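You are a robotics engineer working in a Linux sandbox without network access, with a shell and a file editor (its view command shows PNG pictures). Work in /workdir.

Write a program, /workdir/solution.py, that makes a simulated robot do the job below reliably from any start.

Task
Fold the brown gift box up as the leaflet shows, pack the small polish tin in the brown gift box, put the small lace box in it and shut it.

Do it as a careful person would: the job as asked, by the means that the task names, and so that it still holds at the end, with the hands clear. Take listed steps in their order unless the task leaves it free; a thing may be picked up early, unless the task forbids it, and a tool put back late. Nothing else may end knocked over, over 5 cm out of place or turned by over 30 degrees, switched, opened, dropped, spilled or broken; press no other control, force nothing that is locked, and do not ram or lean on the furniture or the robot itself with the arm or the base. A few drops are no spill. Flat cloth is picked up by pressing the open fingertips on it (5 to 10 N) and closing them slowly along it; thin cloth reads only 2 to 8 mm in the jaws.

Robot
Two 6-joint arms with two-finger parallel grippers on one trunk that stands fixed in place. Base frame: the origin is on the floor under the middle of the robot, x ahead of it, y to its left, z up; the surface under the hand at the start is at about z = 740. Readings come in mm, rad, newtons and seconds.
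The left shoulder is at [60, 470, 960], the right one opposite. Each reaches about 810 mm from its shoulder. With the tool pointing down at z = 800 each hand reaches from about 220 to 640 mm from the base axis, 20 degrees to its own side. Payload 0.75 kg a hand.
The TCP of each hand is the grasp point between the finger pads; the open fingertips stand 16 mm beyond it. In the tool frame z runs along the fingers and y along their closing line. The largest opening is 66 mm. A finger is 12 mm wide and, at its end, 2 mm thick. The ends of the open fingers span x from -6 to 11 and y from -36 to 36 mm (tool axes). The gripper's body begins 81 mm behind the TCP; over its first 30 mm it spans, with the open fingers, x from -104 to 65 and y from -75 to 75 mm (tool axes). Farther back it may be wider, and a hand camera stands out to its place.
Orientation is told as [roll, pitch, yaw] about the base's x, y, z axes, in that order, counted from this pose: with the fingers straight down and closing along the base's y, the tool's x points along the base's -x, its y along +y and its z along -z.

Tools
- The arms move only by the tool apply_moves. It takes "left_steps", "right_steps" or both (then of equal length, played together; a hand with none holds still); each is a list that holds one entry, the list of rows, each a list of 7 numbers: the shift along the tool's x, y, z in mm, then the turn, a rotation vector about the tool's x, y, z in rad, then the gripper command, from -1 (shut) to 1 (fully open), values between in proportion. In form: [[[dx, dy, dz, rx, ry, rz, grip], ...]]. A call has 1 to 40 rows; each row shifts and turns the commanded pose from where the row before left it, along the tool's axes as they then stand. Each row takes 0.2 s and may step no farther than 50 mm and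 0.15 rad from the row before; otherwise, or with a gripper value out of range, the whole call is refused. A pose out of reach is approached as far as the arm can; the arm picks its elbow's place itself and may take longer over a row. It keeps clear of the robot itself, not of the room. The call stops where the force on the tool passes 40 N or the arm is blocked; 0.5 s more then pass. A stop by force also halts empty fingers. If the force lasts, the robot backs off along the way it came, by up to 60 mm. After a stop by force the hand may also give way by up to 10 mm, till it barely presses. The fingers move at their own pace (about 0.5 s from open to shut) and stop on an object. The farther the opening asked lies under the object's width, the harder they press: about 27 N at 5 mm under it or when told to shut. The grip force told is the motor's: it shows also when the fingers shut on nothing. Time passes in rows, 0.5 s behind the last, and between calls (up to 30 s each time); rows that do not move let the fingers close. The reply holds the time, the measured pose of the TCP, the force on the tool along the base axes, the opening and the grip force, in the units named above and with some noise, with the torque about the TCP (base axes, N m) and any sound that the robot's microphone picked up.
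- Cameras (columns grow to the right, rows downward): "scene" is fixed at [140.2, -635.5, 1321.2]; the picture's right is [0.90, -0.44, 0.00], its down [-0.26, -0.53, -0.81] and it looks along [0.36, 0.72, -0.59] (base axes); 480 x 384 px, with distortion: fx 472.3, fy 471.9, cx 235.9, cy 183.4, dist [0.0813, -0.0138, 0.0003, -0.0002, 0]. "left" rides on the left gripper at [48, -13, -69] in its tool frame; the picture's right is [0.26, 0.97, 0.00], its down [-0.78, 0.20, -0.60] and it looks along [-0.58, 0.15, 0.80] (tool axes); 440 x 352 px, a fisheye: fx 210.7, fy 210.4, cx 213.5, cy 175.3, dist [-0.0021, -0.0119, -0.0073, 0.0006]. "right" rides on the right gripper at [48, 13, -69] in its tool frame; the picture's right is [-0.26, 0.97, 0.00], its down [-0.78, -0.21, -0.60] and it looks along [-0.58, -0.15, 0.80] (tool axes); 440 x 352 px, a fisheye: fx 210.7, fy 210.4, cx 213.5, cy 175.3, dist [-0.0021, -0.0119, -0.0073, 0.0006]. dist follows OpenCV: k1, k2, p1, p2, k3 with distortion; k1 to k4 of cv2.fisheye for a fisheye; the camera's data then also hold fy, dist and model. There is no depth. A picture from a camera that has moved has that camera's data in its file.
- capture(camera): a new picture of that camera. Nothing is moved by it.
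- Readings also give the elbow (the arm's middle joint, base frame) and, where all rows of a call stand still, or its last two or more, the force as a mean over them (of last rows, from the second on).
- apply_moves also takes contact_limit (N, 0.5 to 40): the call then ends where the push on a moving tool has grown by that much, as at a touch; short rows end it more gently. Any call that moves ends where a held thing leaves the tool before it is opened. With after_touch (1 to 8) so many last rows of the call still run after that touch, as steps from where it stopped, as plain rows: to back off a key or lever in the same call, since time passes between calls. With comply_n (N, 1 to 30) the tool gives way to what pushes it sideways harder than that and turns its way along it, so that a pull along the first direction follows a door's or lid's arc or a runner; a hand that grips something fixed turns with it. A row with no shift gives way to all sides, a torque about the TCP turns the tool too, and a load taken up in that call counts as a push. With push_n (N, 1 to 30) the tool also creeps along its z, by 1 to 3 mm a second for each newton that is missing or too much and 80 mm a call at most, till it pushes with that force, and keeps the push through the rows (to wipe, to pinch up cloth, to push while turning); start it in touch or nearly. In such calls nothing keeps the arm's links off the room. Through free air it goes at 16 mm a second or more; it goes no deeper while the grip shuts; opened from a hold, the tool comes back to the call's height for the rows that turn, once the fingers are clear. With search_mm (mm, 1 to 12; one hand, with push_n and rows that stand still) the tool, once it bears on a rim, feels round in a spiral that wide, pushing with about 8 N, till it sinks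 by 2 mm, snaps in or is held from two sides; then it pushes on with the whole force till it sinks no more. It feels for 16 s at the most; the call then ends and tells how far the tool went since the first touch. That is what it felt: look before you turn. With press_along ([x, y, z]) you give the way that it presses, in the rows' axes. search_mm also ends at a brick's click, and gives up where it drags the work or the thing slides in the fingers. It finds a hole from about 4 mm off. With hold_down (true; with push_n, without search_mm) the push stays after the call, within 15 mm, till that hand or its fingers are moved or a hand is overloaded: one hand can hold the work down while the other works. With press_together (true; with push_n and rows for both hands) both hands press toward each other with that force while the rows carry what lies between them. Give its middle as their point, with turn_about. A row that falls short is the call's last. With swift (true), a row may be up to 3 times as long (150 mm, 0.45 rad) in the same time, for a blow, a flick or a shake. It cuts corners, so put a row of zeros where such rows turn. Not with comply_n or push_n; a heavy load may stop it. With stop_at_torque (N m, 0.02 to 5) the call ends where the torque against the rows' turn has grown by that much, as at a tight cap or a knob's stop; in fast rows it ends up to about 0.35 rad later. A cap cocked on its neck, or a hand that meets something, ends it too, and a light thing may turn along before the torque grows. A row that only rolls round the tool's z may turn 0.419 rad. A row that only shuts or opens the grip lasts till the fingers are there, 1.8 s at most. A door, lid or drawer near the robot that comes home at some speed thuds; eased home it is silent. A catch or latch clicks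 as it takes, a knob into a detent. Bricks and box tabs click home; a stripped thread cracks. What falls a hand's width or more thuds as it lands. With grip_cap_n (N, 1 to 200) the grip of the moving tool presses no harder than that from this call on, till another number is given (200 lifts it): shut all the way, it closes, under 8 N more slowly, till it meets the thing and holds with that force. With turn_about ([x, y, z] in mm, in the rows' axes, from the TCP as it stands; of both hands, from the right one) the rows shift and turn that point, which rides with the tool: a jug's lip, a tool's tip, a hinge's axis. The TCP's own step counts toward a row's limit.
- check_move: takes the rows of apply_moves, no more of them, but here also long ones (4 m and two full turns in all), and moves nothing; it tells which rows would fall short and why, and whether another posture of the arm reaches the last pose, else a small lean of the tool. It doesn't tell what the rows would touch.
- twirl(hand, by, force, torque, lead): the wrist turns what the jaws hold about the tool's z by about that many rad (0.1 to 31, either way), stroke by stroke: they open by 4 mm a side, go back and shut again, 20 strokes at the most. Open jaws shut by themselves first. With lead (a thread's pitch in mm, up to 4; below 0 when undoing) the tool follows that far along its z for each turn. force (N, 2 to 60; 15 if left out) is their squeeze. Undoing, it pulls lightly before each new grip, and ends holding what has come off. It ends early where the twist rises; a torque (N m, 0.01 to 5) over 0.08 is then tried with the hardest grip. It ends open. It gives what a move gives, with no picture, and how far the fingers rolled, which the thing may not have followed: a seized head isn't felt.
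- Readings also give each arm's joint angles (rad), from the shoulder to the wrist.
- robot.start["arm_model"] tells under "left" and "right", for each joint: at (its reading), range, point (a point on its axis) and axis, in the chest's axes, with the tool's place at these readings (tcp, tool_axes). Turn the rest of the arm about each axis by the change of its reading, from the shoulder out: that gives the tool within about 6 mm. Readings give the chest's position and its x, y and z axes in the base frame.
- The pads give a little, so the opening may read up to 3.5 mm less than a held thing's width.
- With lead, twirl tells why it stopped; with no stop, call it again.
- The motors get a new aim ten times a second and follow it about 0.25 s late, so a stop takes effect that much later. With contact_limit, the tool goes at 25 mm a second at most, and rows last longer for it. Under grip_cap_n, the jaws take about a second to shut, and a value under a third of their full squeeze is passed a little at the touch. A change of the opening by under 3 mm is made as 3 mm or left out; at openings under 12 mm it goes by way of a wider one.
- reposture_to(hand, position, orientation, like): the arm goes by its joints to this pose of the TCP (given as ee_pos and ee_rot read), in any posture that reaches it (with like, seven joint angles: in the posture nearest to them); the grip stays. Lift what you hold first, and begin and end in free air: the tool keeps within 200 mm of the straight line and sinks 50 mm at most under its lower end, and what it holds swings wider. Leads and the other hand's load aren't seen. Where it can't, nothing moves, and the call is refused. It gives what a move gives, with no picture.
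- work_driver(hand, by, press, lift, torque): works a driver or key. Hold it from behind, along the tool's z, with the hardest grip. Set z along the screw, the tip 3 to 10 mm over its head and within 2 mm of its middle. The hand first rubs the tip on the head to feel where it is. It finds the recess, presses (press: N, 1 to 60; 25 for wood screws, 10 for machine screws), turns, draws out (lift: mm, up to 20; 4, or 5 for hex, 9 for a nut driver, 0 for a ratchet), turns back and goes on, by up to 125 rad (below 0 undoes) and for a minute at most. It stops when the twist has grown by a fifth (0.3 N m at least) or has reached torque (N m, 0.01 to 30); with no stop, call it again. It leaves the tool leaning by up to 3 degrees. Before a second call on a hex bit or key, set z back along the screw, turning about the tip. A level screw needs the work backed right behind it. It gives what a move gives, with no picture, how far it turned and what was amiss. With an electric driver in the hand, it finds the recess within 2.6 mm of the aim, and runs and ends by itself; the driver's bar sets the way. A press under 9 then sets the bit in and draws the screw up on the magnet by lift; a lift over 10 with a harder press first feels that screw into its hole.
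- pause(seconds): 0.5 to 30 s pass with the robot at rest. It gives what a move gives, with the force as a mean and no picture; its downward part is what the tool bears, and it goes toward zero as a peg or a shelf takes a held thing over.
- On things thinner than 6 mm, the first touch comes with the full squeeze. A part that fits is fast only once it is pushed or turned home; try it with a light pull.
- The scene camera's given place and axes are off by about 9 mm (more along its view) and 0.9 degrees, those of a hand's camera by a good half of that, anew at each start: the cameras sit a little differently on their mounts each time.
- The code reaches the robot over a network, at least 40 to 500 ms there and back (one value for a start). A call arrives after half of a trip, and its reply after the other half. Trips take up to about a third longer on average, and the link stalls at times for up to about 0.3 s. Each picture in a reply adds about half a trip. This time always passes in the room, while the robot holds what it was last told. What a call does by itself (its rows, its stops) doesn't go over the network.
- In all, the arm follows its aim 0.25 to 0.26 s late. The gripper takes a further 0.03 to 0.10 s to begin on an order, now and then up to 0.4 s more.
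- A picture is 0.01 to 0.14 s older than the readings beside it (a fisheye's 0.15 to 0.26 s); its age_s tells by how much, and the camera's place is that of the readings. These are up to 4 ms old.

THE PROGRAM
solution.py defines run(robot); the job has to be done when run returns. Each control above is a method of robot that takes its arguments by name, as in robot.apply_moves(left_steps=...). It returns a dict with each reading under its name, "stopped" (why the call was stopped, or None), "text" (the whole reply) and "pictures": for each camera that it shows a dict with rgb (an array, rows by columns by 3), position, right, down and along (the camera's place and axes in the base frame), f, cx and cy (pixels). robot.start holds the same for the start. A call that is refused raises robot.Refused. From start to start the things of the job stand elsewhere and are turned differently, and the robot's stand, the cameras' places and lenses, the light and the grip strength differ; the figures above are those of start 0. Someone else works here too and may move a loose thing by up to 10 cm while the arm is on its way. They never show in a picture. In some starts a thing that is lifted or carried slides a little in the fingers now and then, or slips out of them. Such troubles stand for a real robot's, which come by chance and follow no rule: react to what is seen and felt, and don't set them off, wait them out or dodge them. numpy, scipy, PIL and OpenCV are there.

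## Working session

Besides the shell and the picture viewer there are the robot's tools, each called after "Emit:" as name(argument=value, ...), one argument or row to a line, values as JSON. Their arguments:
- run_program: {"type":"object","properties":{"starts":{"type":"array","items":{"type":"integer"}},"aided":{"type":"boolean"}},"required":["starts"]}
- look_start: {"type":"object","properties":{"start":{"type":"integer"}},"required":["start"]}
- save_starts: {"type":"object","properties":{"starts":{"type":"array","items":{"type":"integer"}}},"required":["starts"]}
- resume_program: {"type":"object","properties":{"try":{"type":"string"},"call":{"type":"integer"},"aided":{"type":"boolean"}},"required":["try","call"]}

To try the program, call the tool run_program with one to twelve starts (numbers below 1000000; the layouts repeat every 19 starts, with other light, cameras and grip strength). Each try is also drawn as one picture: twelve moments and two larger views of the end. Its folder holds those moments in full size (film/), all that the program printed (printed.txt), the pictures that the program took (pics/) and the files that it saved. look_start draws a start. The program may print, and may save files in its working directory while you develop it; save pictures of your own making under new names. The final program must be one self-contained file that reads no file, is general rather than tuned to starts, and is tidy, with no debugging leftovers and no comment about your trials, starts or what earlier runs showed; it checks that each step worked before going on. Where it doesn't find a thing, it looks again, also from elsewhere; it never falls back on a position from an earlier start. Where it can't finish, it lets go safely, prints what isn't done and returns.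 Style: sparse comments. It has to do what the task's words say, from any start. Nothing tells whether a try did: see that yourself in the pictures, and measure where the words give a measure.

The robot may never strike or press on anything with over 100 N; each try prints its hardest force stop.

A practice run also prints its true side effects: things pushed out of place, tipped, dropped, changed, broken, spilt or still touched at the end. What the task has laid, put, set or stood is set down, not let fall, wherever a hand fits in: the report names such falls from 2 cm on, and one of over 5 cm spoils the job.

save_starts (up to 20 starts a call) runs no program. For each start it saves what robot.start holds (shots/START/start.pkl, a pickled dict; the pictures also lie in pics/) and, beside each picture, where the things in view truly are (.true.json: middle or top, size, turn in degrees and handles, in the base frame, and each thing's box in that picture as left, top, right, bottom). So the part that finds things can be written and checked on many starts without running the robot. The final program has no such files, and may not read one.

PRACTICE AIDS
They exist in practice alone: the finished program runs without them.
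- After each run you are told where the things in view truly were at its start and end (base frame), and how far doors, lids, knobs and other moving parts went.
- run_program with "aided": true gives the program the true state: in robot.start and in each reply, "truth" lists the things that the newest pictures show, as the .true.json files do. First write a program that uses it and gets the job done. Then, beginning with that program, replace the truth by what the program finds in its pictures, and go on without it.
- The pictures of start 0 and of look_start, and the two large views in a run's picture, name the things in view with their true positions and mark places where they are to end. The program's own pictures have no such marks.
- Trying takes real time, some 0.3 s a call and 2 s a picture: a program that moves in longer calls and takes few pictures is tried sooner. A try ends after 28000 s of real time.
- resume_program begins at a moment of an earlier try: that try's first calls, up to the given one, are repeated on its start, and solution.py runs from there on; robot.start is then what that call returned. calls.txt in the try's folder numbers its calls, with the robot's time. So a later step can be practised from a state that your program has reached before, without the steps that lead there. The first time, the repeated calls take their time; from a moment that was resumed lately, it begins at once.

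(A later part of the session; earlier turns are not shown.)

View /workdir/v/a.png

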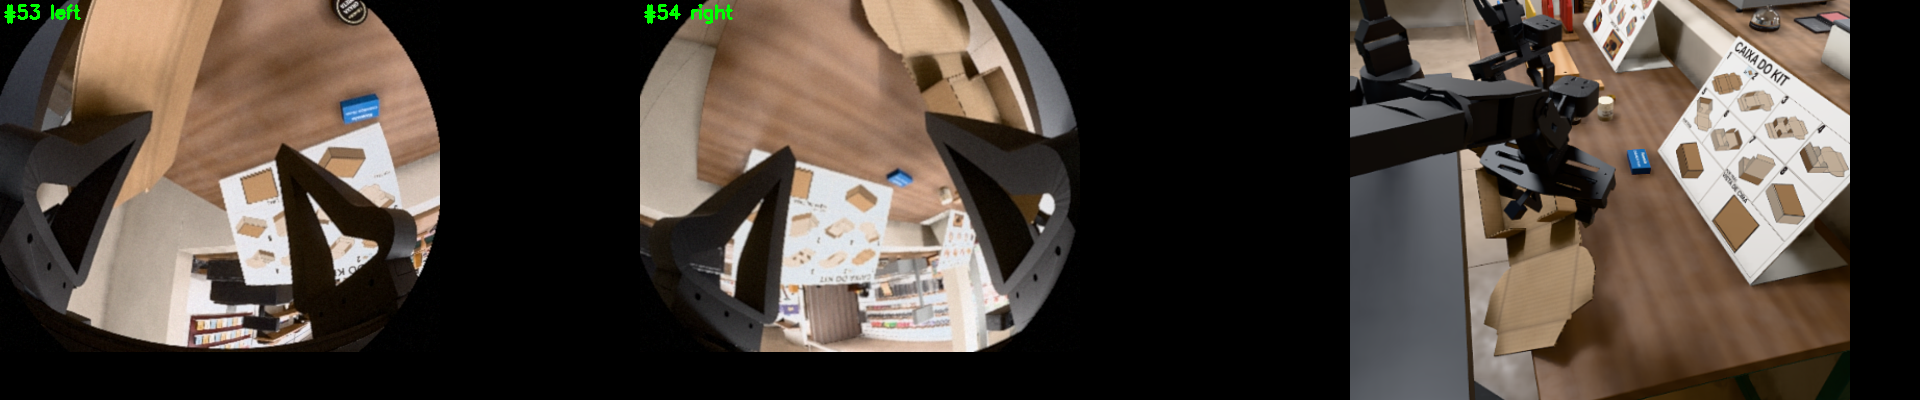

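```bash
cd /workdir && wc -l src/*.py && cat src/a_geom.py src/b_arm.py
```

```text
  155 src/a_geom.py
  116 src/b_arm.py
  188 src/c_move.py
  583 src/d_see.py
  453 src/e_fold.py
   93 src/f_pack.py
  165 src/g_job.py
 1753 total
"""Folds the gift box, packs the tin and the lace box, and shuts it. Lengths in mm, forces in N."""
import contextlib
import itertools
import re

import cv2
import numpy as np
from scipy.spatial.transform import Rotation

rad, deg, norm = np.radians, np.degrees, np.linalg.norm
HANDS = ('left', 'right')
OTHER = {'left': 'right', 'right': 'left'}
UP = np.array([0., 0, 1])
DOWN = np.diag([-1., 1, -1])
TABLE = 740.


class Trouble(Exception):
    """A step can't be done as things stand."""


class Blocked(Trouble):
    """No pose or way was found; nothing has moved."""


def turn(axis, angle):
    angle = np.asarray(angle, float)
    i, j = (axis + 1) % 3, (axis + 2) % 3
    R = np.zeros(angle.shape + (3, 3))
    R[..., axis, axis] = 1
    R[..., i, i] = R[..., j, j] = np.cos(angle)
    R[..., j, i] = np.sin(angle)
    R[..., i, j] = -np.sin(angle)
    return R


def from_vec(v):
    return cv2.Rodrigues(np.array(v, float))[0]


def to_vec(R):
    return Rotation.from_matrix(R).as_rotvec()


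def unit(v):
    return np.asarray(v, float) / norm(v)


def wrap(a):
    return (a + np.pi) % (2 * np.pi) - np.pi


def grid(*axes):
    return np.array(list(itertools.product(*axes)), float)


def aim(azimuth, tilt, lean=0., spin=0.):
    """Tool axes for fingers tilted toward an azimuth and leaning across it, in degrees."""
    return turn(2, rad(azimuth)) @ turn(1, -rad(tilt)) @ turn(0, rad(lean)) @ DOWN @ turn(2, rad(spin))


def block(low, high, R=np.eye(3), origin=(0, 0, 0)):
    low, high = np.array(low, float), np.array(high, float)
    return R, R @ (low + high) / 2 + origin, (high - low) / 2


def distance_to(blocks, points):
    d = np.full(points.shape[:-1], 999.)
    for R, middle, half in blocks:
        e = np.abs((points - middle) @ R) - half
        d = np.minimum(d, norm(np.maximum(e, 0), axis=-1) + np.minimum(e.max(-1), 0))
    return d


# The blank as it lies flat: front wall toward -y, lid toward +y.
CARD = 2.8
LID_CREASE = 114.4


def mirrored(half):
    return half + [(-x, y) for x, y in half[::-1]]


def make_panels():
    """name: (parent, a point of the crease, outward azimuth, outline)"""
    panels = {
        'base': (None, (0, 0), 90, mirrored([(86.6, -66.6), (86.6, 66.6)])),
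        'front wall': ('base', (0, -66.6), -90, mirrored([(86.6, -66.6), (86.6, -114.7)])),
        'wall top': ('front wall', (0, -114.7), -90, mirrored([(83, -114.7), (83, -121.3)])),
        'inner wall': ('wall top', (0, -121.3), -90, mirrored([(82.5, -121.3), (80, -167)])),
        'back wall': ('base', (0, 66.6), 90, mirrored([(86.6, 66.6), (86.6, LID_CREASE)])),
        'lid': ('back wall', (0, LID_CREASE), 90, mirrored([(82.1, LID_CREASE), (82.1, 237.3)])),
        'lid flap': ('lid', (0, 237.3), 90, mirrored([(77, 237.3), (66, 277)]))}
    for name, s in (('right', 1), ('left', -1)):
        def flip(points):
            return [(s * x, y) for x, y in points]
        side = name + ' side'
        panels[side] = ('base', (s * 86.6, 0), 90 - 90 * s, flip([(86.6, -63), (134.3, -63), (134.3, 63), (86.6, 63)]))
        panels[name + ' front ear'] = (side, (s * 111, -63), -90, flip(
            [(89.5, -63), (89.5, -123), (123, -123), (132.5, -105), (132.5, -63)]))
        panels[name + ' back ear'] = (side, (s * 111, 63), 90, flip(
            [(89.5, 63), (89.5, 118), (122, 118), (132.5, 99.5), (132.5, 63)]))
        panels[name + ' lid wing'] = ('lid', (s * 82.1, 189), 90 - 90 * s, flip(
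            [(82.1, 119), (88, 121), (100, 129), (111, 142), (121.5, 164), (121.5, 215), (82.1, 229.5)]))
    return {k: (parent, np.array([*at, 0.]), turn(2, rad(out - 90)), np.c_[np.array(line, float), np.zeros(len(line))])
            for k, (parent, at, out, line) in panels.items()}


PANELS = make_panels()
CREASES = [k for k in PANELS if k != 'base']


def length_of(name):
    _, at, axes, line = PANELS[name]
    return ((line - at) @ axes[:, 1]).max()


class Box:
    """Place on the table, rock about the lid's crease, and the creases' angles in degrees."""

    def __init__(self, x, y, yaw):
        self.v = dict(x=x, y=y, yaw=yaw, z=0., rock=0., roll=0., **{k: 0. for k in CREASES})

    def __getitem__(self, key):
        return self.v[key]

    def but(self, changes):
        box = Box(0, 0, 0)
        box.v = {**self.v, **changes}
        return box

    def axes(self):
        return turn(2, rad(self['yaw']))

    def at(self, point):
        """A point given in the frame of the blank lying flat, z from the table."""
        return np.asarray(point, float) @ self.axes().T + [self['x'], self['y'], TABLE]

    def frames(self):
        R = self.axes() @ turn(0, -rad(self['rock'])) @ turn(1, rad(self['roll']))
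        frames = {'base': (R, self.at([0, LID_CREASE, CARD / 2 + self['z']]) - R[:, 1] * LID_CREASE)}
        for name in CREASES:
            parent, at, axes, _ = PANELS[name]
            Rp, tp = frames[parent]
            R = Rp @ axes @ turn(0, rad(self[name])) @ axes.T
            frames[name] = R, tp + Rp @ at - R @ at
        return frames

    def on(self, name, point):
        R, t = self.frames()[name]
        return np.asarray(point, float) @ R.T + t

    def blocks(self, without=()):
        return [block(PANELS[k][3].min(0) - UP * CARD / 2, PANELS[k][3].max(0) + UP * CARD / 2, R, t)
                for k, (R, t) in self.frames().items() if k not in without]


TIP = np.array([3., 0, 16])
WIDE = 66.
UPPER, FORE, HAND = np.array([60., 0, 300]), 300., 200.
FLANGE = turn(1, -np.pi / 2) @ DOWN
STIFFNESS = np.array([130, 275, 230, 30, 37, 15.])
PLATFORM = block((-300, -700, 600), (183, 700, 843))

# Balls that cover a hand: x, y, z, radius, share of the half opening in y, and slack where it has to come close.
BALLS = np.array(
    [(x, s * y, z, r, s, slack) for s in (1, -1) for x, y, z, r, slack in (
        (3, 2, 10, 4, 22), (-2, 5, -1, 6, 12), (8, 5, -1, 6, 12), (-6, 8.5, -15, 8, 6), (10, 8.5, -15, 8, 6),
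        (-10, 14, -35, 11, 0), (13, 14, -35, 11, 0), (-17, 17, -56, 12, 0), (19, 17, -56, 12, 0))]
    + [(0, y, -84, 20, 0, 0) for y in (-57, -28, 0, 28, 57)]
    + [(48, 13, -76, 16, 0, 0), (48, -13, -76, 16, 0, 0), (28, 0, -100, 20, 0, 0), (-78, 0, -100, 31, 0, 0),
       (-45, 0, -108, 22, 0, 0), (0, 0, -122, 38, 0, 0), (0, 0, -165, 32, 0, 0), (0, 0, -200, 36, 0, 0)], float)
FOREARM = np.array([.2, .4, .6])
RADII = np.r_[BALLS[:, 3], 32 + 0 * FOREARM]
SLACK = np.r_[BALLS[:, 5], 0 * FOREARM]


class Arm:
    """One arm's kinematics, and commands that make up for its soft, sticking joints."""

    def __init__(self, start, hand):
        self.hand = hand
        model = start['arm_model'][hand]
        self.shoulder = np.array(model['point'][1]) + [0, 0, round(start['chest position'][2], -1)]
        self.limits = np.delete(np.array(model['range']), 2, 0)
        self.offset = np.zeros(6)
        self.lag = np.array([[-2.5, 5.5, 0, -3, -3, -2], [2.5, 47.5, 11, 2, 5, 2]]) / 1000
        self.sense = np.zeros(6, int)
        self.read(start)
        self.width = WIDE
        self.settle()

    def read(self, reply):
        R = Rotation.from_euler('xyz', reply[self.hand + '_ee_rot']).as_matrix() @ DOWN
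        self.q = self.solve(reply[self.hand + '_ee_pos'] + R @ TIP, R)[0]
        self.opening = reply[self.hand + '_opening']

    def settle(self):
        """The command is the measured pose again, as after a stop."""
        self.wanted, self.sent, self.force = self.q.copy(), self.pose(self.q), np.zeros(3)

    def links(self, q):
        waist = turn(2, -q[0])
        elbow = self.shoulder + waist @ turn(1, q[1]) @ UPPER
        fore = waist @ turn(1, q[1] + q[2] - np.pi / 2)
        wrist = elbow + FORE * fore[:, 0]
        rolled = fore @ turn(0, -q[3])
        R = rolled @ turn(1, q[4]) @ turn(0, -q[5]) @ FLANGE
        axes = np.array([-UP, waist[:, 1], waist[:, 1], -fore[:, 0], rolled[:, 1], -R[:, 2]])
        return wrist + R @ (TIP + HAND * UP), R, axes, np.array([self.shoulder] * 2 + [elbow] + [wrist] * 3)

    def pose(self, q):
        return self.links(q)[:2]

    def tip(self):
        return self.pose(self.q + self.offset)

    def goal(self):
        return self.pose(self.wanted + self.offset)

    def solve(self, p, R):
        """Joint angles for the middle of the fingertips, the reach to spare, the elbow and the wrist."""
        wrist = p - R @ (TIP + HAND * UP)
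        d = wrist - self.shoulder
        r, z, upper = np.hypot(d[..., 0], d[..., 1]), d[..., 2], norm(UPPER)
        span = np.hypot(r, z)
        a = np.arctan2(r, z) - np.arccos(np.clip((upper ** 2 + span ** 2 - FORE ** 2) / (2 * upper * span), -1, 1))
        b = np.arctan2(r - upper * np.sin(a), z - upper * np.cos(a))
        heading = np.arctan2(d[..., 1], d[..., 0])
        M = np.swapaxes(turn(2, heading) @ turn(1, b - np.pi / 2), -1, -2) @ R @ FLANGE.T
        lift = a - np.arctan2(UPPER[0], UPPER[2])
        q = np.stack([-heading, lift, b - lift, -np.arctan2(M[..., 1, 0], -M[..., 2, 0]),
                      np.arccos(np.clip(M[..., 0, 0], -1, 1)), -np.arctan2(M[..., 0, 1], M[..., 0, 2])], -1)
        room = np.minimum(q - self.offset - self.limits[:, 0], self.limits[:, 1] - q + self.offset).min(-1)
        spare = np.minimum(np.minimum(600 - span, (room - .03) * 300), (q[..., 4] - .3) * 300)
        elbow = self.shoulder + upper * np.stack([np.sin(a) * np.cos(heading), np.sin(a) * np.sin(heading), np.cos(a)], -1)
        return q, spare, elbow, wrist

    def balls(self, p, R, width):
        local = BALLS[:, :3] - TIP + np.asarray(width, float)[..., None, None] / 2 * BALLS[:, 4:5] * [0, 1, 0]
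        _, _, elbow, wrist = self.solve(p, R)
        fore = wrist[..., None, :] + (elbow - wrist)[..., None, :] * FOREARM[:, None]
        return np.concatenate([p[..., None, :] + local @ np.swapaxes(R, -1, -2), fore], -2)

    def trailing(self, q):
        p, R, axes, at = self.links(q)
        masses = ((.8, (at[1] + at[2]) / 2), (.9, (at[2] + at[3]) / 2), (.9, p - 146 * R[:, 2]))
        load = sum(m * axes[1] @ np.cross(c - at[1], -9.81e-3 * UP) for m, c in masses)
        lag = self.lag[self.sense, np.arange(6)]
        lag[1] += (load - 8.7) * (.0015, .0043)[self.sense[1]]
        return lag

    def row(self, q, width, force):
        p, _, axes, at = self.links(q + self.offset)
        give = np.cross(axes, p - at) / 1000 / STIFFNESS[:, None]
        step = q - self.wanted + .3 * give @ (force - self.force)
        self.sense = np.where(abs(step) > 2e-4, step < 0, self.sense).astype(int)
        self.wanted, self.width, self.force = q, width, force
        command = np.clip(q - self.trailing(q) + give @ force, self.limits[:, 0] + .004, self.limits[:, 1] - .004)
        (p0, R0), (p1, R1) = self.sent, self.pose(command)
        shift, spin = R0.T @ (p1 - R1 @ TIP - p0) + TIP, to_vec(R0.T @ R1)
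        share = min(1, 48 / (norm(shift) + 1e-9), .145 / (norm(spin) + 1e-9))
        R1 = R0 @ from_vec(spin * share)
        self.sent = p0 + R0 @ (shift * share - TIP) + R1 @ TIP, R1
        return [*map(float, shift * share), *map(float, spin * share), float(np.clip(2 * width / WIDE - 1, -1, 1))]

    def learn(self):
        error = self.wanted - self.q
        short = (error < 0) == self.sense
        self.lag[self.sense, np.arange(6)] -= np.clip(error, -.02, .02) * np.where(short, .8, .7)
        return np.where(short | (abs(error) < .0015), self.wanted, self.q)
```

```bash
cd /workdir && cat src/c_move.py; tail -5 study.log; ls -la study8.pkl; pgrep -af study
```

```text
SIZES = {'tin': np.array([26, 26, 9.5]), 'lace box': np.array([37.5, 21, 9])}


def to(p=None, R=None, width=None, force=None):
    """A waypoint of the fingertips' middle; what is left out stays as it is."""
    return p, R, width, force


def hover(p, R):
    return p + 50 * UP - 50 * R[..., 2]


def clearance(centres, blocks, balls=None, slack=SLACK):
    low = [middle[2] + abs(R[2]) @ half < TABLE + 9 for R, middle, half in blocks]
    d = np.minimum(distance_to(itertools.compress(blocks, low), centres), centres[..., 2] - TABLE) + slack
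    d = np.minimum(d, distance_to([b for b, flat in zip(blocks, low) if not flat], centres))
    if balls is not None:
        points = balls.reshape(-1, 3).astype(np.float32)
        radii = np.resize(RADII, len(points)).astype(np.float32)
        flat = centres.reshape(-1, 3).astype(np.float32)
        near = [np.sqrt(np.maximum((c * c).sum(1)[:, None] - 2 * c @ points.T + (points * points).sum(1), 0)) - radii
                for c in np.array_split(flat, 1 + len(flat) // 4000)]
        d = np.minimum(d, np.concatenate([n.min(1) for n in near]).reshape(d.shape) - 4)
    return (d - RADII).min(-1)


class Mover:
    def __init__(self, robot):
        self.robot = robot
        self.arm = {h: Arm(robot.start, h) for h in HANDS}
        self.leaflet, self.things, self.rims, self.margin, self.place = [], {}, [], 55, None

    def fixtures(self, without=None):
        return [PLATFORM, *self.leaflet] + [(S, place + SIZES[k] * UP, SIZES[k]) for k, (place, S) in self.things.items() if k != without]

    def heard(self, reply):
        for arm in self.arm.values():
            arm.read(reply)
        return reply

    def send(self, ways, persist=0, **options):
        """Plays each hand's list of joint angles, opening and push.

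        A finger that parts from the card may be taken for a loss: persist tells how often to go on then."""
        for first in range(0, max(map(len, ways.values())), 40):
            steps = {h + '_steps': [[self.arm[h].row(*d) for d in way[first:first + 40]]] for h, way in ways.items()}
            reply = self.heard(self.robot.apply_moves(**steps, **options))
            if reply['stopped'] or 'out of reach' in reply['text']:
                for h in HANDS if reply['stopped'] else ways:
                    self.arm[h].settle()
                row = re.search(r'row (\d+).*held thing', reply['stopped'] or '')
                if not (row and persist):
                    raise Trouble(reply['stopped'] or 'the arm fell short')
                self.note('persist', row[1])  # dev
                rest = {h: way[first + int(row[1]) - 1:] for h, way in ways.items()}
                for h, way in rest.items():
                    self.arm[h].wanted, _, self.arm[h].force = way[0]
                return self.send(rest, persist - 1, **options)

    def grip(self, hand, width, rows=3, **options):
        self.move({hand: to(width=width)}, 40, rest=rows - 1, **options)

    def move(self, paths, step=20., rest=0, exact=False, **options):
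        """Straight lines through each hand's waypoints; step is the length of a row."""
        paths = {h: w if isinstance(w, list) else [w] for h, w in paths.items()}
        now = {h: (*self.arm[h].goal(), self.arm[h].width, self.arm[h].force) for h in paths}
        dense = {h: [] for h in paths}
        for i in range(max(map(len, paths.values()))):
            then = {h: [a if b is None else np.array(b, float) for a, b in zip(now[h], w[min(i, len(w) - 1)])]
                    for h, w in paths.items()}
            n = int(np.ceil(max(max(norm(then[h][0] - now[h][0]) / step, norm(then[h][3] - now[h][3]) / 4, 1e-3,
                                    norm(to_vec(now[h][1].T @ then[h][1])) / min(.1, step / 100),
                                    abs(then[h][2] - now[h][2]) / (2 * step)) for h in paths)))
            for h in paths:
                (p0, R0, w0, f0), (p1, R1, w1, f1) = now[h], then[h]
                spin = to_vec(R0.T @ R1)
                for t in np.arange(1, n + 1) / n:
                    q, spare = self.arm[h].solve(p0 + (p1 - p0) * t, R0 @ from_vec(spin * t))[:2]
                    if spare < -8:
                        raise Trouble(f'out of the {h} arm\'s reach')
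                    dense[h].append((q - self.arm[h].offset, w0 + (w1 - w0) * t, f0 + (f1 - f0) * t))
            now = then
        self.send({h: way + way[-1:] * rest for h, way in dense.items()}, **options)
        if exact:
            self.trim(paths)

    def trim(self, hands):
        """In free air: takes out what the tips are off."""
        for _ in range(2):
            rows = {}
            for h in hands:
                arm = self.arm[h]
                if norm(arm.tip()[0] - arm.goal()[0]) > 1.2:
                    q, arm.wanted = arm.wanted, arm.learn()
                    rows[h] = [(q, arm.width, arm.force)]
            if rows:
                self.send(rows)

    def pause(self, seconds):
        self.heard(self.robot.pause(seconds=seconds))

    def balls_of(self, hand):
        arm = self.arm[hand]
        return arm.balls(*arm.goal(), arm.width)

    def choose(self, hand, ways, Rs, width, liking, blocks, balls=None, without=None):
        """Of the ways (each with its tool axes), the one with most reach and room to spare."""
        arm = self.arm[hand]
        Rs = Rs[:, None] if Rs.ndim == 3 else Rs
        width = np.broadcast_to(width, ways.shape[:2])
        spare = arm.solve(ways, Rs)[1].min(1)
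        cost = liking + 3 * np.exp(-np.maximum(spare, 0) / 12)
        order = [i for i in np.argsort(cost) if spare[i] > 0 and cost[i] < np.inf]
        best, least = None, np.inf
        for first in range(0, len(order), 100):
            some = np.array(order[first:first + 100])
            if cost[some[0]] >= least:
                break
            room = clearance(arm.balls(ways[some], Rs[some], width[some]), blocks + self.fixtures(without), balls).min(1)
            total = np.where(room > 0, cost[some] + 4 * np.exp(-np.maximum(room, 0) / 7), np.inf)
            if total.min() < least:
                best, least = some[total.argmin()], total.min()
        if best is None:
            raise Blocked(f'no clear pose for the {hand} hand')
        return best, least

    def travel(self, hand, p, R, width, blocks, rest=0):
        """By the joints from one pose in free air to another, over the top if need be."""
        arm = self.arm[hand]
        ends = [arm.goal(), (p, R)]
        other, best = self.balls_of(OTHER[hand]), None
        for lift, back in ((0, 0), (40, 0), (80, 20), (40, 80), (140, 50), (100, 150), (200, 150), (40, 220)):
            between = [(a + lift * UP + back * unit((arm.shoulder - a) * [1, 1, 0]), A) for a, A in ends]
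            solved = [arm.solve(*pose) for pose in [ends[0], *between, ends[1]]]
            if min(s[1] for s in solved[1:]) < -8:
                continue
            way = [solved[0][0]]
            for (a, *_), (b, *_) in zip(solved, solved[1:]):
                n = int(np.ceil(max(abs(b - a)[:3].max() / .06, abs(b - a)[3:].sum() / .13)))
                way += [a + (b - a) * (i + 1) / n for i in range(n)]
            poses = [np.array(x) for x in zip(*map(arm.pose, way))]
            room = clearance(arm.balls(*poses, max(width, arm.width)), blocks + self.fixtures(), other, 0)
            want = np.minimum(self.margin, np.minimum(room[0] + 4 * np.arange(len(way)), room[-1] + 4 * np.arange(len(way))[::-1]))
            risk = (want - room).max()
            if room.min() > min(-6, room[0] - 2) and (best is None or risk < best[0] - 3):
                best = risk, way
                if risk < 1:
                    break
        if best is None:
            raise Blocked(f'no clear way for the {hand} hand')
        self.send({hand: [(q - arm.offset, width, np.zeros(3)) for q in best[1][1:] + best[1][-1:] * max(rest, len(best[1]) < 2)]})

    def rise(self, *hands):
        paths = {}
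        for hand in hands:
            p, R = self.arm[hand].goal()
            paths[hand] = [to(force=np.zeros(3)), to(p + 50 * UP), to(hover(p, R))]
        self.move(paths, 12)

    def retreat(self, first, wedged=None):
        """After a move that went wrong: lets go and draws the hands out, upward unless wedged under a panel."""
        for hand in (first, OTHER[first]):
            arm = self.arm[hand]
            for _ in range(3):
                with contextlib.suppress(Trouble):
                    if arm.opening > 1.5:
                        self.grip(hand, min(WIDE, arm.opening + 12), 4, grip_cap_n=200)
                    p, R = arm.goal()
                    back = -50 * R[:, 2] * (hand == wedged)
                    way = p + np.array([back, back + max(0, TABLE + 130 - p[2]) * UP])
                    if arm.solve(way, R)[1].min() > -5:
                        self.move({hand: [to(w, force=np.zeros(3)) for w in way]}, 8)
                    else:
                        self.send({hand: [(arm.wanted - [0, .02 * k, 0, 0, 0, 0], arm.width, np.zeros(3)) for k in range(12)]})
                    break
        for hand in HANDS:
            self.anchor(hand)

    def anchor(self, hand):
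        """Ties the command to a known pose again; the hand is in free air."""
        arm = self.arm[hand]
        arm.wanted = arm.q.copy()
        p, R = arm.sent = arm.pose(arm.q - arm.trailing(arm.q))
        angles = Rotation.from_matrix(R @ DOWN).as_euler('xyz')
        with contextlib.suppress(self.robot.Refused):
            self.heard(self.robot.reposture_to(hand=hand, position=list(map(float, p - R @ TIP)), orientation=list(map(float, angles))))
rlw 95 240
lf 112 123
llw 140 109
back 118 66
shut 57 10
-rw-r--r-- 1 agent agent 80784 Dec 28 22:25 study8.pkl
```

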